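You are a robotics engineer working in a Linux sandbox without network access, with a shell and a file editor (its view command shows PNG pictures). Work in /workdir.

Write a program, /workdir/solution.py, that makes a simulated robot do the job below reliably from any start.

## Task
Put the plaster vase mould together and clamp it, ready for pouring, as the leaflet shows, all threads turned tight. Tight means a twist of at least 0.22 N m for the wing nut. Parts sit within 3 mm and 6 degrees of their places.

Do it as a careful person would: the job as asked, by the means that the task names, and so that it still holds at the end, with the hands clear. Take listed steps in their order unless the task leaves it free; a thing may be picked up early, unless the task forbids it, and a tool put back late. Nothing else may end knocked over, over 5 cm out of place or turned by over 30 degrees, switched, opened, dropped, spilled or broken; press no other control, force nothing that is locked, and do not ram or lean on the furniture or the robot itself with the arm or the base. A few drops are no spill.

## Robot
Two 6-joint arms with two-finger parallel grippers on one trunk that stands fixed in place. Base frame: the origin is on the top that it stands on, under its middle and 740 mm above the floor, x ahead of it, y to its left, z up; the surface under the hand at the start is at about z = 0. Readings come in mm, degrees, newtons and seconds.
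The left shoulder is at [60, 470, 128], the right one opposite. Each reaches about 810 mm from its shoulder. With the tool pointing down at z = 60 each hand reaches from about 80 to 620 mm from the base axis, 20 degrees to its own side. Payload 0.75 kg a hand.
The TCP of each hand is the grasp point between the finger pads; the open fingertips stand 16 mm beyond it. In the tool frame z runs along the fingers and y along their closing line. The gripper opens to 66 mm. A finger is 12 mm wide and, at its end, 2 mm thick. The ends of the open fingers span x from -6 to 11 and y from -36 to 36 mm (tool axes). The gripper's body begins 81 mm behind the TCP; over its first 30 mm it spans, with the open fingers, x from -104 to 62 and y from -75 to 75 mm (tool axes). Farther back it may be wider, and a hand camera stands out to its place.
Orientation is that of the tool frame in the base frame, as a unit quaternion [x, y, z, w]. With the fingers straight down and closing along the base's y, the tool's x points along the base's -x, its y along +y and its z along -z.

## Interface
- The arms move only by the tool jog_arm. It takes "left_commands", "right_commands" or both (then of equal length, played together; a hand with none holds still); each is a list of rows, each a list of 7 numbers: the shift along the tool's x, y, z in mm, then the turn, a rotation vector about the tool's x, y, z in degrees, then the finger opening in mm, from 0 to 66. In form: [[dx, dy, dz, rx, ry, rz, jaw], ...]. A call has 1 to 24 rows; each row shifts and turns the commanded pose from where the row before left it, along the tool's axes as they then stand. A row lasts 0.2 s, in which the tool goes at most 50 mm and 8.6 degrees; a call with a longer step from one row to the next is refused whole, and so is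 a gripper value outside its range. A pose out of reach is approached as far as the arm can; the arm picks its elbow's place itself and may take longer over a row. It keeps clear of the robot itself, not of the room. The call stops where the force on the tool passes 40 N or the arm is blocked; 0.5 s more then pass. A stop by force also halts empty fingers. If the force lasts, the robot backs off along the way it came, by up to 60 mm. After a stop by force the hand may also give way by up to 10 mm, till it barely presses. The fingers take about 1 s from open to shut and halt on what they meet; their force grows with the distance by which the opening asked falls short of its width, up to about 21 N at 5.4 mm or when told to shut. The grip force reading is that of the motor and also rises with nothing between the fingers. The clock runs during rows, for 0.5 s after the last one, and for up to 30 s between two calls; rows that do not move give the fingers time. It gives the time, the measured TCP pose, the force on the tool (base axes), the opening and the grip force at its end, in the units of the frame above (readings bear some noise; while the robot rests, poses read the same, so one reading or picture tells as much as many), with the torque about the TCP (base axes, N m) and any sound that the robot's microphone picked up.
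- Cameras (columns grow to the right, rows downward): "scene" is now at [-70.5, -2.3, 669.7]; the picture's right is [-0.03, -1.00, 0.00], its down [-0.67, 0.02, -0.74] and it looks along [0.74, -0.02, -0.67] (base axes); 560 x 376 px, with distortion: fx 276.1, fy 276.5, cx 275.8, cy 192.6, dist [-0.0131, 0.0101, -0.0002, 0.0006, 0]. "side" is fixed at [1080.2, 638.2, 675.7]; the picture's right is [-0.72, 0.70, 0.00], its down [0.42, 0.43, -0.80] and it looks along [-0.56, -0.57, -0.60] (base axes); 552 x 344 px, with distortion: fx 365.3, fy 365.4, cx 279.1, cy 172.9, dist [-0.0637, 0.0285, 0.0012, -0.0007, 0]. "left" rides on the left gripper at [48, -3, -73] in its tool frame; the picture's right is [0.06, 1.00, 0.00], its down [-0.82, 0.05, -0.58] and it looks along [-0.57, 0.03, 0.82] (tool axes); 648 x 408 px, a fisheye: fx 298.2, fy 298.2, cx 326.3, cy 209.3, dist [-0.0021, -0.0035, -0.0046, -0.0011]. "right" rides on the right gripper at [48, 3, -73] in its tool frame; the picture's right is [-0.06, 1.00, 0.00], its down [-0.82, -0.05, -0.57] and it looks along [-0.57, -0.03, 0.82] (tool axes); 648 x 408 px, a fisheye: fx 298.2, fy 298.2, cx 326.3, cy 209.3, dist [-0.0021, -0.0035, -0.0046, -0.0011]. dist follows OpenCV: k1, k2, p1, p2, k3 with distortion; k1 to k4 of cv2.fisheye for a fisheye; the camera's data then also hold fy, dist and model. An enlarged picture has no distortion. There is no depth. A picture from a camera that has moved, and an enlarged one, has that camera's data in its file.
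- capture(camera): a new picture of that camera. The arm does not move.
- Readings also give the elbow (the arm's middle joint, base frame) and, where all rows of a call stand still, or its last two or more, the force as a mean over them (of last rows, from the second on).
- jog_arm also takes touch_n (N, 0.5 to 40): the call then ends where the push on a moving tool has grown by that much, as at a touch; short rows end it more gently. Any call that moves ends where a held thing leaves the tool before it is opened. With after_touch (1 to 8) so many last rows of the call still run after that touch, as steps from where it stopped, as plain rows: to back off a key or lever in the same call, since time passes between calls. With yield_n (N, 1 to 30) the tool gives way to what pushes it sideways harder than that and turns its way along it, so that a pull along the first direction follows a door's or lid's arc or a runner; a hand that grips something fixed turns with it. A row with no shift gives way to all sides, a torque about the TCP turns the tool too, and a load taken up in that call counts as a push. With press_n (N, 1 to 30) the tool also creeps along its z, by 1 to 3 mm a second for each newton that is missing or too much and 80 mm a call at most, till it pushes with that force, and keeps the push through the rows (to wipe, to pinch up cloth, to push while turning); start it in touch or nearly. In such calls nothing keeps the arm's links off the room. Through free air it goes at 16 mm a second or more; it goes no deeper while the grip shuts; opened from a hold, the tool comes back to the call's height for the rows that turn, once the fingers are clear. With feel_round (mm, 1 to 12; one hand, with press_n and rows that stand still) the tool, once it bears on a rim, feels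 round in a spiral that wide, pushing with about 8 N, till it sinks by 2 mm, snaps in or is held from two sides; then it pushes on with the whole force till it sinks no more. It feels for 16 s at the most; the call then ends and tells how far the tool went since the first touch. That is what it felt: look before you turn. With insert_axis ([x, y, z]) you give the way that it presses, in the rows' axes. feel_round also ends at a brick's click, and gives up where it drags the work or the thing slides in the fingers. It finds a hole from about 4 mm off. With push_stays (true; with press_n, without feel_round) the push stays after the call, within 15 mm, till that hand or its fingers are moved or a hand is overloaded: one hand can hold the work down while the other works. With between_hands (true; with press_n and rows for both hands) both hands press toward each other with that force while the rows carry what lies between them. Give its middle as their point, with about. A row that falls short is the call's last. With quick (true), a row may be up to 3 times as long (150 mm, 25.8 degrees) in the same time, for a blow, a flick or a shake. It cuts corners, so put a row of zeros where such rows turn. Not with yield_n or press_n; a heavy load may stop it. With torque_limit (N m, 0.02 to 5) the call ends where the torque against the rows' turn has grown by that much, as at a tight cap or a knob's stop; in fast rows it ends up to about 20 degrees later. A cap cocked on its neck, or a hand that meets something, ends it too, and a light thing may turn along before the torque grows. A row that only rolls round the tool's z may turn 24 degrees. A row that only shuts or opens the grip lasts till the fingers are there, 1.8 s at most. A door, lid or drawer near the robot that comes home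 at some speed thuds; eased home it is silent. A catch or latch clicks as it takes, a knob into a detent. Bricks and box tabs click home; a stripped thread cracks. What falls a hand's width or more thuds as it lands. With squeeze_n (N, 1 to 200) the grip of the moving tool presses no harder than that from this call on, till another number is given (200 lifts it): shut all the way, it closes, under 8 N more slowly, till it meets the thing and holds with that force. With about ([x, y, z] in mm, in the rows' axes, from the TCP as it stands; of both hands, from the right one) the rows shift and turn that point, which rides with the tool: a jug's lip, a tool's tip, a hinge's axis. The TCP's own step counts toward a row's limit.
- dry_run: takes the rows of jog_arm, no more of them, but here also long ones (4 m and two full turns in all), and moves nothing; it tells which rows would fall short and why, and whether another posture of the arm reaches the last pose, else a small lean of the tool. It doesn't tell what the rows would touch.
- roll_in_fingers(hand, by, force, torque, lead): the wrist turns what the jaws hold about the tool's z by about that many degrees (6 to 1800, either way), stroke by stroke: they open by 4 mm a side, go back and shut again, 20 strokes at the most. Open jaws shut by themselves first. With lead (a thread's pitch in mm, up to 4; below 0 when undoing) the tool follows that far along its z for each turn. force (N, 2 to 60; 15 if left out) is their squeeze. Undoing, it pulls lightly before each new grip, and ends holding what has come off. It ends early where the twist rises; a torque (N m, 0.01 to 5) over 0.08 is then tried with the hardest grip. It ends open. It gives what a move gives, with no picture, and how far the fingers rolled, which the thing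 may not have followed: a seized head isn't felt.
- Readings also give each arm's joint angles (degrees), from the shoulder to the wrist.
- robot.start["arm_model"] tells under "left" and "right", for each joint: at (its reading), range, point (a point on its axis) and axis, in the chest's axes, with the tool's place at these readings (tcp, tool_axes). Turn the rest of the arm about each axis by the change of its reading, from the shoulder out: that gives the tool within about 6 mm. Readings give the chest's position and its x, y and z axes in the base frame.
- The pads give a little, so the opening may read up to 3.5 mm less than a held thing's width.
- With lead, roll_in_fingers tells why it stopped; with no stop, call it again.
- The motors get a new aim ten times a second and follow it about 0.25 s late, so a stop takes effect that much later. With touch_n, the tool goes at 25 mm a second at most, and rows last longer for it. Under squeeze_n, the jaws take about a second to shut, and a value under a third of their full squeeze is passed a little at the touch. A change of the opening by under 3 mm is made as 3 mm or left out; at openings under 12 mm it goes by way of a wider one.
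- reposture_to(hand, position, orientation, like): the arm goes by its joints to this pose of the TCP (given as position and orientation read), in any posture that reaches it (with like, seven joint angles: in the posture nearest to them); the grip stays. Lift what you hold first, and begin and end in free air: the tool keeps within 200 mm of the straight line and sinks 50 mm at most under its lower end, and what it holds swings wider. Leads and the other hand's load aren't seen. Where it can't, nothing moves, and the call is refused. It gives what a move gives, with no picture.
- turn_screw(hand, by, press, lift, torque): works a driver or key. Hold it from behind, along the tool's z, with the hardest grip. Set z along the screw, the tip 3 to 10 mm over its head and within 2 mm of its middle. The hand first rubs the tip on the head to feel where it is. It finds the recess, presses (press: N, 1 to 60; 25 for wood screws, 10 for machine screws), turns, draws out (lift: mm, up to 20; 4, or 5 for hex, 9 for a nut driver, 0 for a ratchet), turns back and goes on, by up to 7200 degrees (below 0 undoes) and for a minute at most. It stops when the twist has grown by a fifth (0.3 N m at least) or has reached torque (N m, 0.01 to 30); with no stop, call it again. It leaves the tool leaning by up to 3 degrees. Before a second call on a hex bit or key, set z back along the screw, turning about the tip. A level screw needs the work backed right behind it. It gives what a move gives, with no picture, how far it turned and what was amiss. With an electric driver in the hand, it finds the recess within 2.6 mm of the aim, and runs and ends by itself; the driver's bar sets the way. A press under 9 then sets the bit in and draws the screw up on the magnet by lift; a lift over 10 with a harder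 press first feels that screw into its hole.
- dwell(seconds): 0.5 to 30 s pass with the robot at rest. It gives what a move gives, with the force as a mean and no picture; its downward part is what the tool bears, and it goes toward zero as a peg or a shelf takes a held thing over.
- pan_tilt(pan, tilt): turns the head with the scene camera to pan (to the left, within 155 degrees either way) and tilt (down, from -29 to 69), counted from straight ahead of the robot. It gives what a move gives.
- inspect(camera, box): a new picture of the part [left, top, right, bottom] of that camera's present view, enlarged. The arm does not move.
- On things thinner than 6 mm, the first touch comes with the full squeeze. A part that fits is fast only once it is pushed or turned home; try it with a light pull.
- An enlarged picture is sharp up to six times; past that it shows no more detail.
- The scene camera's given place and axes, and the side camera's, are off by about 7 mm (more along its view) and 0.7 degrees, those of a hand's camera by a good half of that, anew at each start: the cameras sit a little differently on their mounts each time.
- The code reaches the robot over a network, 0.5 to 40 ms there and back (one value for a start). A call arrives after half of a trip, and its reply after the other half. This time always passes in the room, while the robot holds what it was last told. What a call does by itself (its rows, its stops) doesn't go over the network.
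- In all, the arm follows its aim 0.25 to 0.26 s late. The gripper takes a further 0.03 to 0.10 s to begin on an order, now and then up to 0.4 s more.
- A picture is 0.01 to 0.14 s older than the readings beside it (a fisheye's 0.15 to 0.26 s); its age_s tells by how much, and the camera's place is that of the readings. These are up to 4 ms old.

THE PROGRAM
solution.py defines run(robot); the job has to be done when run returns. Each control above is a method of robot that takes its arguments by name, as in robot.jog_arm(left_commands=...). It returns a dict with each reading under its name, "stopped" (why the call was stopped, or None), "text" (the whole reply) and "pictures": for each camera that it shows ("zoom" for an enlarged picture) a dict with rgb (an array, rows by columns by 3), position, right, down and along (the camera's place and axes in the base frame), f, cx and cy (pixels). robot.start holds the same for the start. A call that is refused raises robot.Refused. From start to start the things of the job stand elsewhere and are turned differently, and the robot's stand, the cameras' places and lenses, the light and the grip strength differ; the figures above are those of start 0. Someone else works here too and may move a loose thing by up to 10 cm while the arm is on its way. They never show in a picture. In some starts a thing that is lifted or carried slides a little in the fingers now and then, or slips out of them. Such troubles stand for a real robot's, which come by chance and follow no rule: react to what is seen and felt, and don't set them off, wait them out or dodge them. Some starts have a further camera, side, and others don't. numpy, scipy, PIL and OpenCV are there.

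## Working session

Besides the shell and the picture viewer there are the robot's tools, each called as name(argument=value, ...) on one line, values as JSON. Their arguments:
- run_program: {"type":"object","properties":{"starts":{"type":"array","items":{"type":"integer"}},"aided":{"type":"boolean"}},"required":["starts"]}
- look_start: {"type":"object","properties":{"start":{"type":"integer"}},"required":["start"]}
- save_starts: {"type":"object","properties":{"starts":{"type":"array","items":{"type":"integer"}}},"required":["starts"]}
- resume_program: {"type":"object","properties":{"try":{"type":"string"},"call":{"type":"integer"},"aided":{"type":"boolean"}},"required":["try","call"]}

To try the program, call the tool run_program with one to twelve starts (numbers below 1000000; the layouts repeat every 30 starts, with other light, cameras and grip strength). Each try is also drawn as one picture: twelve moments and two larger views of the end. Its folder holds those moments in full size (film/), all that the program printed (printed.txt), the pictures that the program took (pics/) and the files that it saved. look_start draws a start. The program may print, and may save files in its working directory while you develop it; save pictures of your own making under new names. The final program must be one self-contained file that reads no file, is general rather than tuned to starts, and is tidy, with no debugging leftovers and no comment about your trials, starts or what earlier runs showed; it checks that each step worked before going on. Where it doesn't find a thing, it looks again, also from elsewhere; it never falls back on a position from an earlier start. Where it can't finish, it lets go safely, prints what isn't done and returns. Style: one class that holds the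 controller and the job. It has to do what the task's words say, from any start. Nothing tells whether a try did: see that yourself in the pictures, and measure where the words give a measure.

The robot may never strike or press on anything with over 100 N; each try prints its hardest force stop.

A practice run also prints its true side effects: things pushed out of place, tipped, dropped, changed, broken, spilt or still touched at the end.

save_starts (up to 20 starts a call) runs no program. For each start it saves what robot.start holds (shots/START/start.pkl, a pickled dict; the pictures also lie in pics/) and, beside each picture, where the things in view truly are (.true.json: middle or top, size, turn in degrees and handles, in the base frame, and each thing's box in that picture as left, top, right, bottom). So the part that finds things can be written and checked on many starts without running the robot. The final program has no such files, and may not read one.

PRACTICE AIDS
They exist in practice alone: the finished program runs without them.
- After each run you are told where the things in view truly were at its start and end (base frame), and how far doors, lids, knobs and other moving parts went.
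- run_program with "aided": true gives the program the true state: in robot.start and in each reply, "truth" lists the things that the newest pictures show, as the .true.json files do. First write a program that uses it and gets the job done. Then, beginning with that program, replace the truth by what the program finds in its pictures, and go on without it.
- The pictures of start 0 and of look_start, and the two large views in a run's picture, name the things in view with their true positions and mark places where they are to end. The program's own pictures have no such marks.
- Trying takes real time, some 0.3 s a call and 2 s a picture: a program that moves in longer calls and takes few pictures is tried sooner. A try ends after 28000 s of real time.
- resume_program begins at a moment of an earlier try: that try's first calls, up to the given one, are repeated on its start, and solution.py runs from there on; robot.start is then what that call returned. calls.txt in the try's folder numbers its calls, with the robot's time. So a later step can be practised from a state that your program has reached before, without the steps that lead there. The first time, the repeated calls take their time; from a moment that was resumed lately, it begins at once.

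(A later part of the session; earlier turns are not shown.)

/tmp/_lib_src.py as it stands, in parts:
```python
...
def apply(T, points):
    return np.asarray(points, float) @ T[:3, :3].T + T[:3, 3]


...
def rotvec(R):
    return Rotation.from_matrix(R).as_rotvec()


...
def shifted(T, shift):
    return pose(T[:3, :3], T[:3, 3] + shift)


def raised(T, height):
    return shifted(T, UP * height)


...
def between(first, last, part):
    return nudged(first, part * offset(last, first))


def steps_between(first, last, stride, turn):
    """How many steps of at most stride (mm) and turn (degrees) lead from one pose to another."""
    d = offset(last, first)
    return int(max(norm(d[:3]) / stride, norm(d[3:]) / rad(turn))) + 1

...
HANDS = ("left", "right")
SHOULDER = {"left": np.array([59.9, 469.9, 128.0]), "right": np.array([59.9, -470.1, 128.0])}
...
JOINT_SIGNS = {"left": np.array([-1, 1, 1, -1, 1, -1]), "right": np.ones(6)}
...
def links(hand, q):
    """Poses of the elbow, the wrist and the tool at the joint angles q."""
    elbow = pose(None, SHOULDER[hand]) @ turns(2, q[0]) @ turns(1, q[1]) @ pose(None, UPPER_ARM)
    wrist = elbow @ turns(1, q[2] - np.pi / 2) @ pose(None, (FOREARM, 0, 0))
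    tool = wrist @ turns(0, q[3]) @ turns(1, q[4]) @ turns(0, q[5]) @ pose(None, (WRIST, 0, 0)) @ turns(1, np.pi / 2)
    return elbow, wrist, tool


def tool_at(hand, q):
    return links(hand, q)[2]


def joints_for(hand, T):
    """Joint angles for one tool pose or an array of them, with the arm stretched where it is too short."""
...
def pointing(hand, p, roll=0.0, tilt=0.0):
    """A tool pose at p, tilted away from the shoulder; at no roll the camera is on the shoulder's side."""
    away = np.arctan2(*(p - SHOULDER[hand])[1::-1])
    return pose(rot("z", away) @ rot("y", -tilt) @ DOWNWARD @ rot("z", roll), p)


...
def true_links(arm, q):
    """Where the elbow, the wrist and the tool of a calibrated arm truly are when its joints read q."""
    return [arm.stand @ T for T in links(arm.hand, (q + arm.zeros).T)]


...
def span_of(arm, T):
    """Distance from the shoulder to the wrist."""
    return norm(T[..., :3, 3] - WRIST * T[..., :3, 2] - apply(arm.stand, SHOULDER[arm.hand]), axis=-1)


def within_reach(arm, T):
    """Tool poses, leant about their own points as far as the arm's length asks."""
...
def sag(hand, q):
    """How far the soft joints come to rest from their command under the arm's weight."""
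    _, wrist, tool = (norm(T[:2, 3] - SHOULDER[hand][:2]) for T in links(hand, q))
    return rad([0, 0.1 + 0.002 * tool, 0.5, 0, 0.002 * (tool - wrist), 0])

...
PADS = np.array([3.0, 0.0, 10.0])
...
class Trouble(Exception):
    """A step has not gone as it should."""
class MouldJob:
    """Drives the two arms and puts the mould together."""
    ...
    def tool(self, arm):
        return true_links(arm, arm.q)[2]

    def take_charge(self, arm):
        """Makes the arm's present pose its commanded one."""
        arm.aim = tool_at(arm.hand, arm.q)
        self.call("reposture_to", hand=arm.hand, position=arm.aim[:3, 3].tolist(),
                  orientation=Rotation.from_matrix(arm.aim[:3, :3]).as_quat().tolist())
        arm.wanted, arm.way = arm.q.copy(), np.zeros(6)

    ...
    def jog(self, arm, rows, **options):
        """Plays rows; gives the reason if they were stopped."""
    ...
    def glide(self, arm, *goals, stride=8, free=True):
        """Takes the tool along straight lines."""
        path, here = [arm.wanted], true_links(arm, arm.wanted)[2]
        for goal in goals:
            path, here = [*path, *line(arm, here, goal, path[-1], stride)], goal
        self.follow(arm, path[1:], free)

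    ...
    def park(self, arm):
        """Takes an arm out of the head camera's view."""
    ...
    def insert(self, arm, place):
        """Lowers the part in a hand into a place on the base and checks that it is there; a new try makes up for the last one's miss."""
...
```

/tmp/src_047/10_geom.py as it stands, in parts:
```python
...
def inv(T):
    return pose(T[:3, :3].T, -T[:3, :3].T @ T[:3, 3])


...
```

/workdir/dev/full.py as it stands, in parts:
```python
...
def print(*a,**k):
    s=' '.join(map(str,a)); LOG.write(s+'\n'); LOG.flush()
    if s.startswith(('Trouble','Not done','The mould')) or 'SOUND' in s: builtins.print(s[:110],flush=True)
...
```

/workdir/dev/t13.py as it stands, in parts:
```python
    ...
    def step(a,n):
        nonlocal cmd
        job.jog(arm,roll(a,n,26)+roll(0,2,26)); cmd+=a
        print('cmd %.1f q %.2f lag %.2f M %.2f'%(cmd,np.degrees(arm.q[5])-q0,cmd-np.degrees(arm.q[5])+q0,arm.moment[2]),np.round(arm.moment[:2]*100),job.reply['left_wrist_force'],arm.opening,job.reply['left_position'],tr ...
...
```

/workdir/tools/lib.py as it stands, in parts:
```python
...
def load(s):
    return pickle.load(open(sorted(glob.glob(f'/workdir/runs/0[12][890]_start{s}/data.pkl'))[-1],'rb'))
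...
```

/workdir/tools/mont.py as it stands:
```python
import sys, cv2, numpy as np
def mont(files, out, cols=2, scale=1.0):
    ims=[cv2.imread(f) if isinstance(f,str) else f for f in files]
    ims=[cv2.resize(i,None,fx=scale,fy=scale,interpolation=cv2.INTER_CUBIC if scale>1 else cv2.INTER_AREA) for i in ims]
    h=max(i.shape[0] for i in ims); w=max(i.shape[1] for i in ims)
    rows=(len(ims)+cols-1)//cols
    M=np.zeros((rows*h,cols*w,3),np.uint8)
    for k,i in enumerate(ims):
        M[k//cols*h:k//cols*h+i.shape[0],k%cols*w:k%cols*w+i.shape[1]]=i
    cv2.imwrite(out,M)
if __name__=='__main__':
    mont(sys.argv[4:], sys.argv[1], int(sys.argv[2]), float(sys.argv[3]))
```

```bash
cd /workdir && cat src/55_plan.py src/20_mesh.py; cat dev/base.py; cat dev/full.py; cat tools/mk.sh
```

```text
# ---------------------------------------------------------------- planning

MOVE_COST, STAND_OFF = 5.0, 55.0
SMALL_DROP = 3.0  # a fingertip may touch down so much before what it holds
HAND_OUTLINE = (lambda points: points[ConvexHull(points).vertices])(np.vstack([TIPS[0], KNUCKLES[0], PALM]))
# A lying nut may be set down lying on a wing, or tipped so little that it falls upright.
NUT_LYING = [rot("x", np.pi / 2) @ rot("z", rad(a)) for a in (-18, 18)]
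NUT_TIPPED = [rot(radial(a), rad(27)) for a in (-45, 0, 45)]
# The tool may come at a slant to a grip; the thing then rights itself as the fingers shut.
SLANT_ANGLES = np.array([(0, 0, 0), *[(a, 0, 0) for a in (-24, -12, 12, 24)], (0, 0, -15), (0, 0, 15)])
SLANTS = np.array([nudged(pose(None, PADS), np.r_[0, 0, 0, rad(angles)]) @ pose(None, -PADS) for angles in SLANT_ANGLES])
SLANT_SIZES = norm(SLANT_ANGLES, axis=1)


def free_places(kind, board, ground, pitch=45, margin=16, ways=()):
    """Poses in which a thing can be set down on the board, clear of everything else, and the one in which each comes to rest."""
    grid = apply(board, [(x, y, 0) for x in np.arange(-135, 136, pitch) for y in np.arange(-360, 361, pitch)])
    step = 30 if kind == "nut" else 20
    turned = [rot("z", rad(a)) for a in range(0, max(PERIOD[kind], 1), step)]
    rests, standing = list(range(len(turned))), len(turned)
    for R in ways:
        for k, a in enumerate(range(0, 360, step)):
            rests.append(k % standing if R[2, 2] > 0.7 else len(turned))
            turned.append(rot("z", rad(a)) @ R)
    turned = [resting(kind, R, np.zeros(3), BOARD_TOP) for R in turned]
    poses = np.array([shifted(T, spot * (1, 1, 0)) for spot in grid for T in turned])
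    rests = np.add.outer(np.arange(len(grid)) * len(turned), rests).ravel()
    points = spread_over(poses, SPARSE[kind])
    free = np.all(np.abs(apply(inv(board), points)[..., :2]) < BOARD_HALF - 12, axis=(1, 2))
    free &= ground[margin][cells(points)].max(1) < BOARD_TOP + 1
    free &= free[rests]
    return Record(poses=poses[free], rests=np.cumsum(free)[rests[free]] - 1, lift=30, seats=False)


def reach_costs(arm, tools, floors, lifts):
    """The cost of going to each tool pose and away from it, if nothing but the floor were in the way."""
    cost = strain(arm, tools)
    able = np.isfinite(cost)
    if not able.any():
        return cost
    tools, floors, lifts = tools[able], *(np.broadcast_to(v[:, None], able.shape)[able] for v in (floors, lifts))
    blocked = (tools[:, 2, :3] @ HAND_OUTLINE.T).min(1) + tools[:, 2, 3] < floors - 2
    close = norm(tools[:, :2, 3] - SHOULDER[arm.hand][:2], axis=1) < 330
    blocked[close] |= norm(spread_over(tools[close], HAND_OUTLINE)[..., :2] - SHOULDER[arm.hand][:2], axis=2).min(1) < 95
    high = tools.copy()
    high[:, 2, 3] += lifts
    back = backed(tools, STAND_OFF)
    cost[able] += (np.where(blocked, np.inf, 0) + 0.5 * strain(arm, within_reach(arm, back))
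                   + np.maximum(span_of(arm, high) - FULL_SPAN, 0) ** 2 / 40 + np.maximum(span_of(arm, back) - FULL_SPAN, 0) / 10)
    return cost


def room_costs(arm, tools, openings, ground):
    """The cost of coming close to things at each tool pose and on the way there."""
    return np.max([arm_crowding(arm, true_joints(arm, within_reach(arm, backed(tools, back))), openings, ground)
                   for back in (0, 20, STAND_OFF)], axis=0)


def seating_costs(arm, kind, seat, tools, widths, ground):
    """The cost of coming close to things with shut fingers on the way into a seat."""
    return np.max([arm_crowding(arm, true_joints(arm, within_reach(arm, pose(None, seat[:3, :3] @ shift) @ tools)), widths, ground)
                   for shift in (*APPROACH[kind], (0, 0, 0))], axis=0)


def taking_costs(arm, tools, openings, ground):
    """The cost of taking a thing with each of some tool poses, and the slant that suits each."""
    tools = tools @ SLANTS[:, None]
    cost = reach_costs(arm, tools, np.zeros(len(tools)), np.full(len(tools), 30)) + (SLANT_SIZES[:, None] / 10) ** 1.5
    if (able := np.isfinite(cost)).any():
        cost[able] += room_costs(arm, tools[able], np.minimum(openings + SLANT_SIZES[:, None] / 4, 66)[able], ground)
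    return cost.min(0), cost.argmin(0)


def cheapest_moves(arms, kind, start, goals, stops, ground, held):
    """The first of the cheapest series of moves that takes a thing from its start to a goal, by way of some stops.

    goals holds poses, the lift that is needed over them and whether they are seats in the mould.
    held is the arm that has the thing already, if any. The room round a pose is only checked once a series leads over it.
    """
    grips = GRIPS[kind]
    if held:
        grips = Record(**{name: np.array([*values, getattr(held.grip, name)]) for name, values in vars(grips).items()})
    poses, first = np.array([start, *goals.poses, *stops.poses]), len(goals.poses) + 1
    tools, rests = poses[:, None] @ grips.tool, np.r_[:first, first + stops.rests]
    if held:
        tools[:, -1, 2, 3] += SMALL_DROP
    lifts = np.where(np.arange(len(poses)) < first, goals.lift, 30)
    cost = np.stack([reach_costs(arm, tools, np.full(len(poses), BOARD_TOP), lifts) for arm in arms], axis=1)
    slants, bearable = np.zeros(cost.shape[1:], int), np.full(len(grips.tool), 2.0)
    if held:
        cost[0], bearable[-1] = np.inf, 6
        cost[0, [arm is held for arm in arms].index(True), -1] = 0
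    else:
        cost[0], slants[:] = zip(*[taking_costs(arm, tools[0], grips.opening, ground) for arm in arms])
    cost += grips.cost / 2
    cost[:, :, :len(GRIPS[kind].tool)] += [arm.mishaps[kind] for arm in arms]
    if goals.seats:
        cost[1:first, :, ~grips.seats] = np.inf
    cost, unchecked = cost.reshape(len(poses), -1).astype(np.float32), np.arange(len(poses)) > 0
    for _ in range(500):
        rest = np.where(np.arange(len(poses)) < first, 0, np.inf).astype(np.float32)
        rest[0], doubt = np.inf, np.float32(0.6) * unchecked
        for _ in range(3):
            onward = (cost + (rest + doubt)[:, None]).min(0)
            rest[first:] = (cost[first:] + onward).min(1)[stops.rests] + MOVE_COST
        totals = cost + (rest + doubt)[:, None]
        onward, route, ways = totals.min(0), [0], []
        if np.isinf((cost[0] + onward).min()):
            return None
        while not ways or route[-1] >= first:
            ways.append((cost[route[-1]] + onward).argmin())
            route += [landing := totals[:, ways[-1]].argmin(), rests[landing]]
        if not unchecked[route].any():
            hand, k = divmod(ways[0], len(grips.tool))
            grip = one_of(grips, k)
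            grip.opening = min(grip.opening + SLANT_SIZES[slants[hand, k]] / 4, 66)
            return Record(arm=arms[hand], family=kind, grip=grip, approach=grip.tool @ SLANTS[slants[hand, k]], target=poses[route[1]],
                          rest=poses[route[2]], count=len(ways), cost=(cost[0] + onward).min())
        for i in {i for i in route if unchecked[i]}:
            unchecked[i] = False
            for arm, row in zip(arms, cost[i].reshape(len(arms), -1)):
                if (able := np.isfinite(row)).any():
                    row[able] += room_costs(arm, tools[i, able], grips.opening[able], ground)
                    if goals.seats and i < first:
                        near = seating_costs(arm, kind, poses[i], tools[i, able], grips.width[able], ground)
                        row[able] += np.where(near < bearable[able], near, np.inf)
    return None


def next_move(arms, kind, start, goals, ground, board, held=None):
    """The next move of a thing: straight to a goal if that is easy, or else by way of the board."""
    move = cheapest_moves(arms, kind, start, goals, Record(poses=[], rests=np.zeros(0, int)), ground, held)
    ways = NUT_LYING + NUT_TIPPED if kind == "nut" and (held or lean_of(start) > 0.5) else ()
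    for pitch, margin in ((67.5, 16), (33.75, 8)) if ways else ((45, 16), (22.5, 8)):
        if move is None or (move.cost > MOVE_COST + 3 and margin > 8):
            move = cheapest_moves(arms, kind, start, goals, free_places(kind, board, ground, pitch, margin, ways), ground, held) or move
    return move


def seats_for(kind, base, seated):
    """The poses in which a part of this kind may go into the mould next."""
    taken = [thing.pose for thing in seated if thing.kind == kind]
    height, angles, lift = SEAT[kind]
    if kind == "side" and len(taken) < 3:  # the slot towards the robot stays open, as the fingers need its room beside the rods
        towards = (0, 200 * np.sign(base[1, 3]), 0) - base[:3, 3]
        angles = (0, 180, 270 if towards @ base[:3, 1] > 0 else 90)
    poses = [base @ yawed(rad(a), (x, 0, height)) for a in angles for x in ((-ROD_X, ROD_X) if kind == "nut" else (0,))]
    middle = lambda T: apply(T, MESH[kind].middle)
    gaps = np.array([min([norm(middle(T) - middle(other)) for other in taken], default=45) for T in poses])
    poses = [T for T, gap in zip(poses, gaps) if 20 < gap < (58 if kind == "side" else 200)]
    return Record(poses=poses, lift=lift, seats=True)


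def rod_strain(arms, bases):
    """How far bases (an array of x, y, yaw) are from where one hand can work on each rod and both on the mould."""
    shoulders = np.array([apply(arm.stand, SHOULDER[arm.hand])[:2] for arm in arms])
    along = np.c_[np.cos(bases[:, 2]), np.sin(bases[:, 2])]
    reach = lambda shift: np.array([norm((bases[:, :2] + k * shift)[:, None] - shoulders, axis=2) for k in (-1, 1)])
    rods, wrists, middle = reach(ROD_X * along).min(2), reach(162 * along[:, ::-1] * (1, -1)).min(0), reach(0)[0]
    beyond = np.maximum(rods - 535, 0).sum(0) + np.maximum(wrists - 560, 0).sum(1) + np.maximum(middle - 630, 0).sum(1)
    return beyond, np.maximum(middle - 560, 0).sum(1) / 40


def dragged(bases, rods, ways, length):
    """Where bases get to when one of their rods (1 or -1) is drawn along a way; the plate follows like a trailer."""
    heading = lambda angle: np.c_[np.cos(angle), np.sin(angle)]
    front = bases[:, 2] + np.pi * (rods < 0)
    after = ways + 2 * np.arctan(np.tan(wrapped(front - ways) / 2) * np.exp(-length / TRAIL))
    return np.c_[bases[:, :2] + ROD_X * (heading(front) - heading(after)) + length * heading(ways), after - np.pi * (rods < 0)]


def covered(bases, points, margin):
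    """Which of the points each of the bases covers with its plate."""
    away = points[:, :2] - bases[:, None, :2]
    cos, sin = np.cos(bases[:, 2:]), np.sin(bases[:, 2:])
    return ((np.abs(away[..., 0] * cos + away[..., 1] * sin) < 100 + margin)
            & (np.abs(away[..., 1] * cos - away[..., 0] * sin) < 65 + margin))


def plan_drag(arms, base, board, things):
    """The first pull of the cheapest way to bring the base within reach, the room it needs and what is in that way."""
    outlines = [apply(thing.pose, SPARSE[thing.kind]) for thing in things]
    outlines = [np.unique(np.round(points[points[:, 2] < 60, :2] / 8), axis=0) * 8 for points in outlines]
    prices = np.array([6.0 if thing.kind in COUNT else 100.0 for thing in things])
    corners = np.array([(x, y, 0) for x in (-100, 100) for y in (-65, 65)])
    here = np.array([[*base[:2, 3], yaw_of(base)]])
    margins = [next((m for m in (10, 5, 0) if not covered(here, points, m).any()), -8) for points in outlines]
    beam, best = [Record(at=here[0], cost=0.0, hits=np.zeros(len(things), bool), pulls=[], trail=[])], None
    while beam and len(beam[0].pulls) < 4:
        source, rods, ways = (v.ravel() for v in np.meshgrid(range(len(beam)), (-1, 1), rad(np.arange(0, 360, 15))))
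        starts, hits, options = np.array([s.at for s in beam])[source], np.array([s.hits for s in beam])[source], []
        trail, astray = [], np.zeros(len(source), bool)
        pushing = np.maximum(-rods * np.cos(ways - starts[:, 2]), 0)
        for length in range(20, 161, 20):
            at = dragged(starts, rods, ways, length)
            trail.append(at)
            hits = hits | np.array([covered(at, points, margin).any(1) for points, margin in zip(outlines, margins)]).T
            plate = apply(inv(board), spread_over(turns(2, at[:, 2]), corners) + np.c_[at[:, :2], 0 * ways][:, None])
            astray |= np.any(np.abs(plate[..., :2]) > BOARD_HALF + 25, axis=(1, 2))
            overhang = np.maximum(np.abs(plate[..., :2]) - BOARD_HALF + 5, 0).max((1, 2))
            cost = np.array([s.cost for s in beam])[source] + 3 + length * (0.01 + 0.02 * pushing)
            beyond, awkward = rod_strain(arms, at)
            merit = cost + hits @ prices + 0.15 * (beyond + 8 * (beyond > 0)) + awkward + overhang / 4 + 1e3 * astray
            for k in np.argsort(merit)[:30]:
                before = beam[source[k]]
                options.append(Record(at=at[k], cost=cost[k], hits=hits[k], merit=merit[k], done=rod_strain(arms, at[[k]])[0] == 0,
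                                      pulls=[*before.pulls, (rods[k], ways[k], length)], trail=[*before.trail, *[t[k] for t in trail]]))
        options.sort(key=lambda option: option.merit)
        best = min([option for option in options if option.done][:1] + ([best] if best else []), key=lambda option: option.merit, default=None)
        beam = list({tuple(np.round(o.at / (20, 20, 0.2))): o for o in options[::-1] if not o.done}.values())
        beam = sorted(beam, key=lambda option: option.merit)[:40]
    return best


def grip_along(arms, family, poses, grounds, extra):
    """The hand and the grip of a family that suit a thing best all along a series of its poses.

    grounds holds the room round the first of these poses or round more of them; extra adds to each grip's cost.
    """
    grips, options = GRIPS[family], []
    tools, zeros = np.array(poses)[:, None] @ grips.tool, np.zeros(len(poses))
    for arm in arms:
        cost = 1.5 * reach_costs(arm, tools, zeros, zeros).mean(0) + grips.cost + arm.mishaps[family] + extra
        if (able := np.isfinite(cost)).any():
            cost[able] += np.max([room_costs(arm, stage[able], grips.opening[able], ground) for stage, ground in zip(tools, grounds)], axis=0)
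            grip = one_of(grips, cost.argmin())
            options.append(Record(arm=arm, family=family, grip=grip, approach=grip.tool, cost=cost.min()))
    return min([option for option in options if np.isfinite(option.cost)], key=lambda option: option.cost, default=None)


def grip_for_pull(arms, base, rod, shift, ground):
    """The grip on one of the base's rods that suits a pull best."""
    tools = GRIPS["base"].tool
    extra = np.where(tools[:, 0, 3] * rod > 0, 3 - 3 * ((base @ tools)[:, :3, 1] @ unit(shift)) ** 2, np.inf)
    return grip_along(arms, "base", [shifted(base, shift * part) for part in (0, 0.5, 1)], [ground], extra)


def rising(side, board):
    """The poses through which a lying side goes as its stud is lifted: straight up at first, then over its lower edge."""
    turn, poses = pose(rot(unit(np.cross(side[:3, 2], UP)), (lean_of(side) - rad(6)) / 8)), [side]
    floor = floor_under(board, apply(side, STUD))
    for k in range(8):
        pivot = pose(None, apply(poses[-1], STUD if k < 5 else (15, 0, 0)))
        T = pivot @ turn @ inv(pivot) @ poses[-1]
        poses.append(raised(T, floor - 0.4 * k - apply(T, MESH["side"].points)[:, 2].min()))
    return poses

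# ---------------------------------------------------------------- meshes

def loft(rings, caps=True):
    """Triangles that join equally long, anticlockwise rings of points, from the bottom up."""
    rings = np.asarray(rings, float)
    count, n = rings.shape[:2]
    faces = []
    for k in range(count - 1):
        for i in range(n):
            a, b = k * n + i, k * n + (i + 1) % n
            faces += [(a, b, b + n), (a, b + n, a + n)]
    for i in range(n // 2 - 1 if caps else 0):
        j, top = n - 1 - i, (count - 1) * n
        faces += [(i, j, i + 1), (i + 1, j, j - 1), (top + i, top + i + 1, top + j), (top + i + 1, top + j - 1, top + j)]
    return rings.reshape(-1, 3), np.array(faces)


def arc(radius, z, angles):
    return np.c_[radius * np.cos(angles), radius * np.sin(angles), np.full(len(angles), z)]


def lathe(profile, n=32, at=(0, 0, 0), caps=True):
    """Body of revolution from (radius, z) pairs."""
    angles = np.arange(n) * 2 * np.pi / n
    return loft([arc(r, z, angles) + at for r, z in profile], caps)


def prism(outline, bottom, top):
    return loft([[(x, y, z) for x, y in outline] for z in (bottom, top)])


def block(low, high):
    return prism([(low[0], low[1]), (high[0], low[1]), (high[0], high[1]), (low[0], high[1])], low[2], high[2])


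def placed(T, piece):
    return apply(T, piece[0]), piece[1]


def mesh(*pieces, plain=()):
    """Joins pieces to a mesh that knows its edges. Pieces in plain hide things but give no edges to fit."""
    every = [*pieces, *plain]
    starts = np.cumsum([0] + [len(points) for points, _ in every])
    points = np.vstack([points for points, _ in every])
    faces = np.vstack([faces + start for (_, faces), start in zip(every, starts)])
    corners = points[faces]
    normals = unit(np.cross(corners[:, 1] - corners[:, 0], corners[:, 2] - corners[:, 0]))
    beside = {}
    for k, face in enumerate(faces.tolist()):
        for a, b in zip(face, face[1:] + face[:1]):
            if a < starts[len(pieces)]:
                beside.setdefault((min(a, b), max(a, b)), []).append(k)
    edges = np.array(list(beside), int).reshape(-1, 2)
    pairs = np.array([(k[0], k[-1]) for k in beside.values()], int).reshape(-1, 2)
    bend = np.sum(normals[pairs[:, 0]] * normals[pairs[:, 1]], axis=1)
    sharp = (bend < np.cos(rad(35))) | (pairs[:, 0] == pairs[:, 1])
    middle = (points.min(0) + points.max(0)) / 2
    return Record(points=points, faces=faces, normals=normals, edges=edges, pairs=pairs, sharp=sharp,
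                  middle=middle, radius=norm(points - middle, axis=1).max())



import pickle, time, base64, io
np.set_printoptions(precision=1, suppress=True, linewidth=200)
SHOTS=[0]; VERBOSE=True
def deg(d): return np.r_[d[:3],np.degrees(d[3:])]
_fit=fit; _locate=locate
def shot(view,items,name):
    im=np.clip(view.rgb,0,255).astype(np.uint8)[...,::-1].copy()
    for b,T,others in items:
        e=edge_points(view,b,T,others,400)
        for p,o in zip(project(view,apply(T,e.points)),e.outline):
            cv2.circle(im,tuple(int(round(x*16)) for x in p),14,(0,255,0) if o else (255,0,255),-1,cv2.LINE_AA,4)
    cv2.imwrite(f'{name}.jpg',im,[cv2.IMWRITE_JPEG_QUALITY,88])
def traced(name,show=lambda *a,**k:''):
    old=getattr(MouldJob,name)
    def new(self,*a,**k):
        print(f'[{self.clock:.0f}] {name}',*[x.hand if hasattr(x,'hand') else x.kind if hasattr(x,'kind') else x if isinstance(x,(str,int)) else '' for x in a],flush=True)
        return old(self,*a,**k)
    setattr(MouldJob,name,new)
_note=MouldJob.note
def note(self,reply):
    self.clock=reply.get('clock',getattr(self,'clock',0)); self.calls=getattr(self,'calls',-1)+1; self.reply=reply
    if reply.get('stopped'): print('   STOPPED',reply['stopped'])
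    for k in reply:
        if 'sound' in k or 'heard' in k:
            if reply[k]: print('   SOUND',reply[k])
    if 'truth' in reply: self.truth=reply['truth']
    return _note(self,reply)
MouldJob.note=note
_look=MouldJob.look
def look(self,arm,points):
    v=_look(self,arm,points); SHOTS[0]+=1; v.n=SHOTS[0]; v.items=[]
    pickle.dump(dict(pic=self.reply['pictures']['zoom'],pose=v.pose,tool=self.tool(arm),opening=arm.opening,things=[(t.kind,t.pose) for t in self.things()],truth=getattr(self,'truth',None)),open(f'v{v.n:03d}.pkl','wb'))
    return v
MouldJob.look=look
def logged(view,body,T0,r,others):
    if hasattr(view,'n'):
        kind=next((k for k,m in MESH.items() if m is body),'mould')
        print(f'   v{view.n} {kind} score {r.score:.2f} share {r.share:.2f} moved {deg(offset(r.pose,T0))}',flush=True)
        view.items=[i for i in view.items if i[0] is not body]+[(body,r.pose,others)]; shot(view,view.items,f'v{view.n:03d}')
DEPTH=[0]
def locate(view,kind,guesses,reach,others=(),*a,**k):
    DEPTH[0]+=1; r=_locate(view,kind,guesses,reach,others,*a,**k); DEPTH[0]-=1
    logged(view,MESH[kind],guesses[len(guesses)//2],r,others); return r
def checkpoint(job,name):
    pickle.dump({k:v for k,v in vars(job).items() if k not in('robot','reply','truth')},open(f'cp_{name}.pkl','wb')); print(f'CHECKPOINT {name} call {job.calls}')
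def restore(job,blob):
    vars(job).update(pickle.loads(base64.b64decode(blob)))
    for t in job.seated: t.tight=getattr(t,'tight',True); t.missed=False
    for a in job.arms: a.mishaps={k:0*GRIPS[k].cost for k in GRIPS}
    job.pulls=getattr(job,'pulls',0); job.note(job.robot.start); job.calls-=1
_track=track
def track(view,body,T,spread,others,*a,**k):
    r=_track(view,body,T,spread,others,*a,**k)
    if r.score>getattr(view,'best',{}).get(id(body),0): view.best={**getattr(view,'best',{}),id(body):r.score+.03}; logged(view,body,T,r,others)
    return r
_misfit=misfit
def misfit(kind,T,seat):
    m=_misfit(kind,T,seat); M=pose(None,MESH[kind].middle); print(f'   misfit {m:.2f}',deg(offset(inv(seat@M)@T@M,np.eye(4)))); return m
_settle=MouldJob.settle
def settle(self,arm,goal,within=1,point=(3,0,10)):
    c=self.calls; _settle(self,arm,goal,within,point)
    if within<1.2 or self.calls-c>5: print(f'   settle {self.calls-c} calls, left',apply(self.tool(arm),point)-apply(goal,point))
MouldJob.settle=settle
_setjaw=MouldJob.set_jaw
def set_jaw(self,arm,o,**k):
    _setjaw(self,arm,o,**k)
    if o==0: print('   closed',arm.opening,self.reply[arm.hand+'_grasp_force'])
MouldJob.set_jaw=set_jaw
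_next=next_move
def next_move(arms,kind,start,*a):
    t=time.time(); m=_next(arms,kind,start,*a)
    if len(a)<4 and m and time.time()-t<3 and not VERBOSE: return m
    print('   plan',kind,m and f'{m.arm.hand} cost {m.cost:.1f} n{m.count} lean {np.degrees(np.pi-lean_of(start@m.approach)):.0f}/{np.degrees(np.pi-lean_of(m.target@m.grip.tool)):.0f} s{np.degrees(norm(rotvec(m.approach[:3,:3].T@m.grip.tool[:3,:3]))):.0f} w{m.grip.width:.0f} at {m.grip.tool[:3,3].round()} from {start[:2,3].round()} t{np.degrees(lean_of(start)):.0f} r{np.degrees(np.arcsin(start[2,0])):.0f} to {m.target[:3,3].round()} t{np.degrees(lean_of(m.target)):.0f}',f'{time.time()-t:.1f}s'); return m
def begin(robot):
    job=MouldJob(robot)
    if 'BLOB' in globals():
        restore(job,BLOB); return job
    for arm in job.arms: job.take_charge(arm)
    job.survey()
    for arm in job.arms:
        job.measure_mount(arm); job.calibrate(arm); job.park(arm)
    checkpoint(job,'cal'); return job
def true_of(job,word,near):
    c=[t for t in job.truth if t['name'].endswith(word)]
    t=min(c,key=lambda t:norm(np.array(t['centre'])-near)) if c else None
    return t and (t['centre'],t['yaw'],t.get('tilt'))
_roll=MouldJob.roll
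def roll(self,arm,angle,step,**k):
    r=_roll(self,arm,angle,step,**k)
    if 0<angle<.1 or r: print('   roll q %.0f M %.2f'%(np.degrees(arm.q[5]),arm.moment[2]),r)
    return r
MouldJob.roll=roll
_onrod=MouldJob.find_on_rod
def find_on_rod(self,arm,nut):
    r=_onrod(self,arm,nut); print('   on rod, left %.1f'%r[1]); return r
MouldJob.find_on_rod=find_on_rod
for _n in ('stand_up','draw_base','fit_part','tighten','look_around','calibrate','set_down'): traced(_n)
_adv=MouldJob.advance
def advance(self):
    if self.base: 
        self.steps=getattr(self,'steps',0)+1; checkpoint(self,self.steps)
    return _adv(self)
MouldJob.advance=advance
_fm=MouldJob.find_missing
def find_missing(self,view):
    n={id(t) for t in self.things()}; _fm(self,view)
    new=[f'{t.kind[:2]}({t.pose[0,3]:.0f},{t.pose[1,3]:.0f},{np.degrees(yaw_of(t.pose)):.0f}/{np.degrees(lean_of(t.pose)):.0f})' for t in self.things() if id(t) not in n]
    if new: print('   new',*new)
    if any(map(self.missing,COUNT)): print('   MISSING',[k for k in COUNT if self.missing(k)])
MouldJob.find_missing=find_missing
_ov=MouldJob.overview
def overview(self):
    v=_ov(self); SHOTS[0]+=1; v.n=SHOTS[0]; v.items=[]; v.quiet=True
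    self.last_view=None
    pickle.dump(dict(rgb=np.clip(v.rgb,0,255).astype(np.uint8),pose=v.pose,f=v.f,centre=v.centre,grey=v.grey,things=[(t.kind,t.pose) for t in self.things()]),open(f'v{v.n:03d}.pkl','wb'))
    return v
MouldJob.overview=overview
_logged=logged
def logged(view,body,T0,r,others):
    if getattr(view,'quiet',False) and r.score>.62 and any(m is body for m in MESH.values()): return
    _logged(view,body,T0,r,others)
_gp=grip_for_pull
def grip_for_pull(arms,base,rod,shift,ground):
    m=_gp(arms,base,rod,shift,ground); print('   pull',rod,shift,m and (m.arm.hand,round(m.cost,1),round(np.degrees(np.pi-lean_of(base@m.grip.tool))))); return m
import builtins,sys,traceback
LOG=open('log.txt','w'); SHORT=[]
def print(*a,**k):
    s=' '.join(map(str,a)); LOG.write(s+'\n'); LOG.flush()
    if s.startswith(('Trouble','Not done','The mould')) or 'SOUND' in s: builtins.print(s[:110],flush=True)
def run(robot):
    job=MouldJob(robot)
    if 'BLOB' in globals():
        restore(job,BLOB); job.take_charge=lambda arm:None
        del job.take_charge; MouldJob.take_charge=lambda self,arm:None
    job.work()
cd /workdir; cat src/*.py dev/base.py > solution.py
if [ -n "$2" ]; then echo "BLOB='$(base64 -w0 $2)'" >> solution.py; fi
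cat dev/$1.py >> solution.py; python3 -m py_compile solution.py
```

```bash
cd /workdir && cat dev/t18.py; ls runs/050_start41; ls runs | tail -30; cat tools/lib.py | head -40; nproc; free -g
```

```text
def run(robot):
    job=MouldJob(robot); data=[]
    for arm in job.arms: job.take_charge(arm)
    def raw(arm,q):
        aim=tool_at(arm.hand,q); poses=[between(arm.aim,aim,p) for p in np.linspace(0,1,steps_between(arm.aim,aim,30,6)+1)]
        steps=[inv(a)@b for a,b in zip(poses,poses[1:])]; arm.aim=aim
        rows=[[*s[:3,3].tolist(),*np.degrees(rotvec(s[:3,:3])).tolist(),60.] for s in steps]+[[0,0,0,0,0,0,60.]]
        job.jog(arm,rows)
    for arm in job.arms: job.park(arm)
    for arm in job.arms:
        s=np.sign(SHOULDER[arm.hand][1])
        for p in ((400,s*70,200),(400,s*400,130)):
            q0=joints_for(arm.hand,pointing(arm.hand,np.array(p,float)))
            for q in np.linspace(arm.q,q0,8)[1:]: raw(arm,q)
            amp=rad([1,1.6,1.2,.8,.8,1.2]); rec=[]
            wave=np.r_[np.linspace(0,1,3),np.linspace(1,-1,15)[1:],np.linspace(-1,1,15)[1:],-1,1,-.5,.5]
            for w in wave:
                raw(arm,q0+w*amp); rec.append((q0+w*amp,arm.q.copy()))
            data.append((arm.hand,p,np.array(rec)))
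        for q in np.linspace(arm.q,joints_for(arm.hand,pointing(arm.hand,np.array([300,s*640,230.]))),8)[1:]: raw(arm,q)
    pickle.dump(data,open('hyst.pkl','wb'))
calls.txt
film
film.png
hyst.pkl
pics
printed.txt
solution.py
038_start7
039_start7
040_start7
041_start1
041_start13
041_start2
041_start22
041_start24
041_start6
042_start20
042_start23
042_start9
043_start9
044_start9
045_start20
046_start23
047_start32
047_start39
047_start43
047_start48
048_start48
049_start34
049_start36
049_start41
049_start54
049_start59
049_start62
050_start41
050_start48
050_start54
import glob, pickle, sys, json, os
sys.path.insert(0,'/workdir/tools')
from mont import mont
_src=''.join(open(f).read() for f in sorted(glob.glob('/workdir/src/*.py')))
open('/tmp/_lib_src.py','w').write(_src)
exec(compile(_src,'/tmp/_lib_src.py','exec'))
np.set_printoptions(precision=2, suppress=True, linewidth=200)
def draw(view, items, img=None, scale=1, others=()):
    im=cv2.resize(np.clip(view.rgb,0,255).astype(np.uint8)[...,::-1].copy(),None,fx=scale,fy=scale,interpolation=cv2.INTER_CUBIC) if img is None else img
    for k,(b,T) in enumerate(items):
        e=edge_points(view,b,T,others,500)
        for p,o in zip(project(view,apply(T,e.points)),e.outline):
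            cv2.circle(im,tuple(int(round(((x+.5)*scale-.5)*16)) for x in p),12,(0,255,0) if o else (255,0,255),-1,cv2.LINE_AA,4)
    return im
def calib(make, P, names, obs, iters=8, spread=(30,30,30,.2,.2,.2), span=4, verbose=True):
    "joint fit of shape parameters and a pose per observation; obs: list of [view, T]"
    for it in range(iters):
        m=make(P); dm=[]
        for n in names:
            Q=dict(P); Q[n]+=0.05; dm.append((make(Q).points-m.points)/0.05)
        N=len(names); H=np.zeros((N+6*len(obs),)*2); g=np.zeros(len(H)); sc=[]
        for k,o in enumerate(obs):
            v,T=o[:2]
            e=edge_points(v,m,T,(),900); px,nr=edge_frames(v,T,e); gap,w=nearest_steps(v,px,nr,span)
            J=pixel_motion(v,T,e.points,nr); ed=m.edges[e.edge]
            S=np.stack([np.sum(((d[ed[:,0]]*(1-e.part)+d[ed[:,1]]*e.part)@T[:3,:3].T)*J[:,:3],1) for d in dm],1)
            sc.append(np.mean(np.sqrt(w)*np.exp(-(gap/1.5)**2)))
            w=w/(1+(gap/(span/2.5))**2)**2
            A=np.c_[S,J]; ix=np.r_[np.arange(N),N+6*k+np.arange(6)]
            H[np.ix_(ix,ix)]+=A.T@(A*w[:,None]); g[ix]+=A.T@(w*gap)
        H+=np.diag(np.r_[np.ones(N)*3,np.tile(1/np.array(spread)**2,len(obs))])
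        d=np.linalg.solve(H,g)
        for n,x in zip(names,d): P[n]+=x
        for k,o in enumerate(obs): o[1]=nudged(o[1],d[N+6*k:N+6*k+6])
    if verbose: print({n:round(float(P[n]),2) for n in names}, np.round(sc,2))
    return P
def rectify(view,T,u0,u1,v0,v1,s=6,grid=10):
    "picture of the plane z=0 of frame T"
    u,v=np.meshgrid(np.arange(u0,u1,1/s),np.arange(v1,v0,-1/s))
    im=np.clip(sample(view.rgb,project(view,apply(T,np.dstack([u,v,0*u])))),0,255).astype(np.uint8)[...,::-1].copy()
2
               total        used        free      shared  buff/cache   available
Mem:               3           0           3           0           0           3
Swap:              0           0           0
```

```bash
cd /workdir && cat > /tmp/a.py <<'E'
import sys; sys.path.insert(0,'tools')
from lib import *
np.set_printoptions(precision=4)
for s in (0,1,2,3,4,5):
    d=pickle.load(open(f'shots/{s}/start.pkl','rb'))
    for h in HANDS:
        q=rad(np.delete(d[h+'_joint angles'],2))*JOINT_SIGNS[h]
        T=tool_at(h,q)
        R=Rotation.from_quat(d[h+'_orientation']).as_matrix()
        print(s,h,d[h+'_joint angles'],d[h+'_position'],d[h+'_orientation'],'fk-pos',T[:3,3]-d[h+'_position'],'rot',np.degrees(rotvec(T[:3,:3]@R.T)), 'elbow', links(h,q)[0][:3,3]-d[h+'_elbow'])
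E
python3 /tmp/a.py; head -c 1500 runs/050_start41/calls.txt; cat tools/plot.py
```

```text
0 left [49.5, 3.0, 0.0, 76.7, 0.0, 101.4, 49.2] [298.0, 191.3, 278.7] [0.003, 1.0, 0.008, -0.006] fk-pos [-0.0767 -0.0895 -0.2503] rot [-0.0818  0.0289  0.0445] elbow [-0.1815 -0.3591 -0.7277]
0 right [53.6, 25.4, 0.0, 53.5, 0.0, 102.4, 53.1] [340.1, -89.7, 231.5] [-0.004, 1.0, -0.01, -0.006] fk-pos [ 0.0903 -0.2235  0.0655] rot [0.1028 0.0893 0.0401] elbow [ 0.2836 -0.2277  0.3575]
1 left [51.9, 18.2, 0.0, 59.5, 0.0, 103.6, 51.5] [330.8, 124.5, 258.5] [0.004, 1.0, 0.009, -0.007] fk-pos [-0.1111  0.0502  0.1526] rot [-0.0106  0.0031  0.0585] elbow [-0.2772 -0.3538  0.3921]
1 right [60.8, 18.8, 0.0, 57.6, 0.1, 104.8, 60.3] [274.7, -85.8, 263.6] [-0.004, 1.0, -0.01, -0.006] fk-pos [-0.2121  0.3505  0.0906] rot [ 0.149  -0.0118  0.0654] elbow [-0.3318  0.5031 -0.1961]
2 left [53.5, 25.2, 0.0, 53.9, 0.1, 102.1, 53.2] [340.5, 90.3, 230.6] [0.003, 1.0, 0.008, -0.007] fk-pos [-0.1048 -0.0405  0.5657] rot [-0.0123 -0.0073  0.0239] elbow [ 0.0295 -0.1935 -0.107 ]
2 right [50.2, 8.0, 0.0, 70.0, 0.0, 103.2, 49.8] [309.7, -170.5, 279.1] [-0.003, 1.0, -0.008, -0.007] fk-pos [-0.1672  0.0186  0.41  ] rot [-0.0021 -0.0303  0.0565] elbow [ 0.3734  0.3834 -0.3073]
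3 left [50.9, 12.5, 0.0, 68.8, 0.2, 100.0, 50.6] [321.3, 147.3, 254.1] [0.003, 1.0, 0.007, -0.008] fk-pos [-0.147   0.0398 -0.3693] rot [0.08   0.0583 0.011 ] elbow [-0.4825 -0.5083  0.0998]
3 right [51.9, 16.5, 0.0, 67.4, 0.1, 97.4, 51.5] [328.9, -126.8, 231.2] [-0.003, 1.0, -0.008, -0.007] fk-pos [-0.1993  0.0744 -0.2363] rot [-0.0417  0.082   0.0676] elbow [-0.3944 -0.2173 -0.2672]
4 left [35.8, 6.3, 0.0, 81.3, 0.0, 93.6, 35.5] [374.9, 243.4, 232.5] [0.003, 1.0, 0.006, -0.008] fk-pos [-0.5787 -0.2678  0.0601] rot [0.0124 0.0581 0.044 ] elbow [-0.3924  0.0192 -0.2464]
4 right [52.5, 21.4, 0.0, 53.4, 0.1, 106.4, 52.0] [333.9, -113.1, 264.4] [-0.004, 1.0, -0.008, -0.007] fk-pos [-0.1826  0.3951  0.1892] rot [0.0272 0.0093 0.0686] elbow [ 0.2893 -0.1702 -0.5117]
5 left [49.6, 3.7, 0.0, 79.2, 0.1, 98.2, 49.4] [301.1, 186.2, 261.0] [0.003, 1.0, 0.007, -0.007] fk-pos [ 0.0601 -0.3119 -0.0507] rot [-0.0292 -0.0132  0.1306] elbow [-0.0375  0.0018 -0.3682]
5 right [60.8, 19.2, 0.0, 57.0, 0.1, 105.1, 60.4] [275.5, -84.1, 263.4] [-0.003, 1.0, -0.01, -0.005] fk-pos [-0.4026 -0.2599  0.2406] rot [0.0608 0.1506 0.0794] elbow [ 0.3683  0.3135 -0.3711]
1 0.8 s reposture_to
2 1.5 s reposture_to
3 6.0 s jog_arm
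4 10.5 s jog_arm
5 11.9 s jog_arm
6 13.2 s jog_arm
7 14.5 s jog_arm
8 16.0 s jog_arm
9 17.5 s jog_arm
10 19.0 s jog_arm
11 20.5 s jog_arm
12 21.5 s jog_arm
13 22.4 s jog_arm
14 23.3 s jog_arm
15 24.2 s jog_arm
16 25.1 s jog_arm
17 26.0 s jog_arm
18 26.9 s jog_arm
19 27.9 s jog_arm
20 28.8 s jog_arm
21 29.7 s jog_arm
22 30.6 s jog_arm
23 31.5 s jog_arm
24 32.4 s jog_arm
25 33.4 s jog_arm
26 34.3 s jog_arm
27 35.2 s jog_arm
28 36.1 s jog_arm
29 37.0 s jog_arm
30 37.9 s jog_arm
31 38.9 s jog_arm
32 39.8 s jog_arm
33 40.7 s jog_arm
34 41.6 s jog_arm
35 42.5 s jog_arm
36 43.4 s jog_arm
37 44.3 s jog_arm
38 45.2 s jog_arm
39 46.2 s jog_arm
40 47.1 s jog_arm
41 48.0 s jog_arm
42 48.9 s jog_arm
43 50.0 s jog_arm
44 51.1 s jog_arm
45 52.3 s jog_arm
46 53.2 s jog_arm
47 54.3 s jog_arm
48 55.4 s jog_arm
49 56.5 s jog_arm
50 57.6 s jog_arm
51 58.7 s jog_arm
52 59.9 s jog_arm
53 61.0 s jog_arm
54 61.9 s jog_arm
55 62.8 s jog_arm
56 63.7 s jog_arm
57 64.6 s jog_arm
58 65.5 s jog_arm
59 66.5 s jog_arm
60 67.4 s jog_arm
61 68.3 s jog_arm
62 69.2 s jog_arm
63 70.1 s jog_arm
64 71.0 s jog_arm
65 71.9 s jog_arm
66 72.8 s jog_arm
67 73.8 s jog_arm
68 74.7 s jog_arm
69 75.6 s jog_arm
70 76.5 s jog_arm
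71 77.4 s jog_arm
72 78.3 s jog_arm
73 79.2 s jog_arm
74 80.2 s jog_arm
75 81.1 s jog_arm
76 82.0 s jog_arm
77 82.9 s jog_arm
78 83.8 s jog_arm
79 84.7 s jog_arm
80 85.7 s jog_arm
81 86.6 s jog_arm
82 87.5 s jog_arm
83 88.4 s jog_arm
84 89.3 import cv2, numpy as np
COL=[(200,0,0),(0,0,220),(0,150,0),(0,140,220),(180,0,180),(90,90,90)]
def plot(series,title='',size=(480,320),lim=None):
    im=np.full((size[1],size[0],3),255,np.uint8)
    X=np.concatenate([np.asarray(s[0],float) for s in series]); Y=np.concatenate([np.asarray(s[1],float) for s in series])
    x0,x1,y0,y1=lim or (X.min(),X.max(),Y.min(),Y.max())
    f=lambda x,y:(int(30+(x-x0)/(x1-x0+1e-9)*(size[0]-40)),int(size[1]-20-(y-y0)/(y1-y0+1e-9)*(size[1]-40)))
    cv2.line(im,f(x0,0),f(x1,0),(200,200,200)); cv2.line(im,f(0,y0),f(0,y1),(200,200,200))
    for k,(x,y) in enumerate(series):
        P=[f(a,b) for a,b in zip(x,y)]
        for a,b in zip(P,P[1:]): cv2.line(im,a,b,COL[k%6],1,cv2.LINE_AA)
        for a in P: cv2.circle(im,a,2,COL[k%6],-1)
    cv2.putText(im,f'{title} x {x0:.2f}..{x1:.2f} y {y0:.2f}..{y1:.2f}',(5,14),0,.45,(0,0,0),1,cv2.LINE_AA)
    return im
```

```bash
cd /workdir && cat > dev/t19.py <<'E'
def read_new(reading, hand):
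    q = rad(np.delete(reading[hand + "_joint angles"], 2)) * JOINT_SIGNS[hand]
    at = tool_at(hand, q)[:3, 3]
    J = (tool_at(hand, q[:, None] + 1e-3 * np.eye(6))[:, :3, 3] - at) / 1e-3
    return q + J @ np.linalg.solve(J.T @ J + 100 ** 2 * np.eye(3), reading[hand + "_position"] - at)
read_old=read_joints
G=[.5,0]; RAW=[]
def rows_to(self, arm, q):
    moving = np.abs(q - arm.wanted) > self.NOTICEABLE
    arm.way[moving], arm.wanted[moving] = np.sign(q - arm.wanted)[moving], q[moving]
    arm.cmd=arm.wanted - sag(arm.hand, arm.wanted) + arm.drift + arm.way * arm.band
    aim = tool_at(arm.hand, arm.cmd)
    poses = [between(arm.aim, aim, part) for part in np.linspace(0, 1, steps_between(arm.aim, aim, 48, 8.4) + 1)]
    steps, arm.aim = [inv(a) @ b for a, b in zip(poses, poses[1:])], aim
    return [[*step[:3, 3].tolist(), *np.degrees(rotvec(step[:3, :3])).tolist(), arm.jaw] for step in steps]
def follow(self, arm, path, free=True):
    start = arm.wanted.copy(); q0=arm.q.copy()
    stopped = self.jog(arm, [row for q in [*path, path[-1]] for row in self.rows_to(arm, q)])
    if stopped: raise Trouble(stopped)
    RAW.append((arm.hand,VAR[0],q0,arm.cmd.copy(),arm.wanted.copy(),arm.way.copy(),read_new(self.reply,arm.hand),len(path)))
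    if free:
        short = np.clip(arm.wanted - arm.q, -0.02, 0.02) * (arm.wanted != start)
        arm.drift, arm.wanted = arm.drift + G[0] * short, arm.wanted - short
        arm.band=np.clip(arm.band+G[1]*short*arm.way,.4*NOM[0],1.6*NOM[0])
MouldJob.rows_to=rows_to; MouldJob.follow=follow
OLD=rad([0.32, 0.7, 0.45, 0.14, 0.15, 0.36]); NEW=rad([.24,.6,.38,.08,.08,.15]); NOM=[OLD]; VAR=['']
def run(robot):
    global read_joints
    job=MouldJob(robot)
    for arm in job.arms: job.take_charge(arm); arm.band=OLD.copy()
    for arm in job.arms: job.park(arm)
    for arm in job.arms:
        s=np.sign(SHOULDER[arm.hand][1])
        for name,rj,band,g in (('old',read_old,OLD,(.5,0)),('B',read_new,NEW,(.5,0)),('C',read_new,NEW,(.45,.25)),('D',read_new,NEW,(.45,.45))):
            read_joints=rj; NOM[0]=band; arm.band=band.copy(); G[:]=g; VAR[0]=name; rng=np.random.default_rng(1); res=[]
            for k in range(8):
                while 1:
                    p=np.array([rng.uniform(330,470),s*rng.uniform(20,250),rng.uniform(170,200)])
                    goal=pointing(arm.hand,p,rng.uniform(-2,2),rng.uniform(0,.3))
                    if (545 if k%2 else 450)<span_of(arm,raised(goal,12))<594: break
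                hover=joints_for(arm.hand,shifted(goal,(*rng.normal(0,3,2),9)))
                top=joints_for(arm.hand,within_reach(arm,raised(goal,40)))
                job.follow(arm,[*np.linspace(arm.q,top,12)[1:],*np.linspace(top,hover,4)[1:]])
                first=true_links(arm,arm.wanted)[2]; errs=[]
                for part in (.5,.8,1,1,1,1,1):
                    job.glide(arm,between(first,goal,part),stride=6)
                    if part==1: errs.append(norm((apply(job.tool(arm),PADS)-apply(goal,PADS))*(1,1,.5)))
                res.append(errs)
            res=np.array(res); print(arm.hand,name,'mean',res.mean(0).round(2).tolist(),'max',res.max(0),'best',res.min(1),'band',np.degrees(arm.band).round(2).tolist())
        job.follow(arm,np.linspace(arm.q,joints_for(arm.hand,pointing(arm.hand,np.array([300,s*640,230.]))),12)[1:])
    pickle.dump(RAW,open('raw.pkl','wb'))
E
sh tools/mk.sh t19
```

```text
(no output)
```

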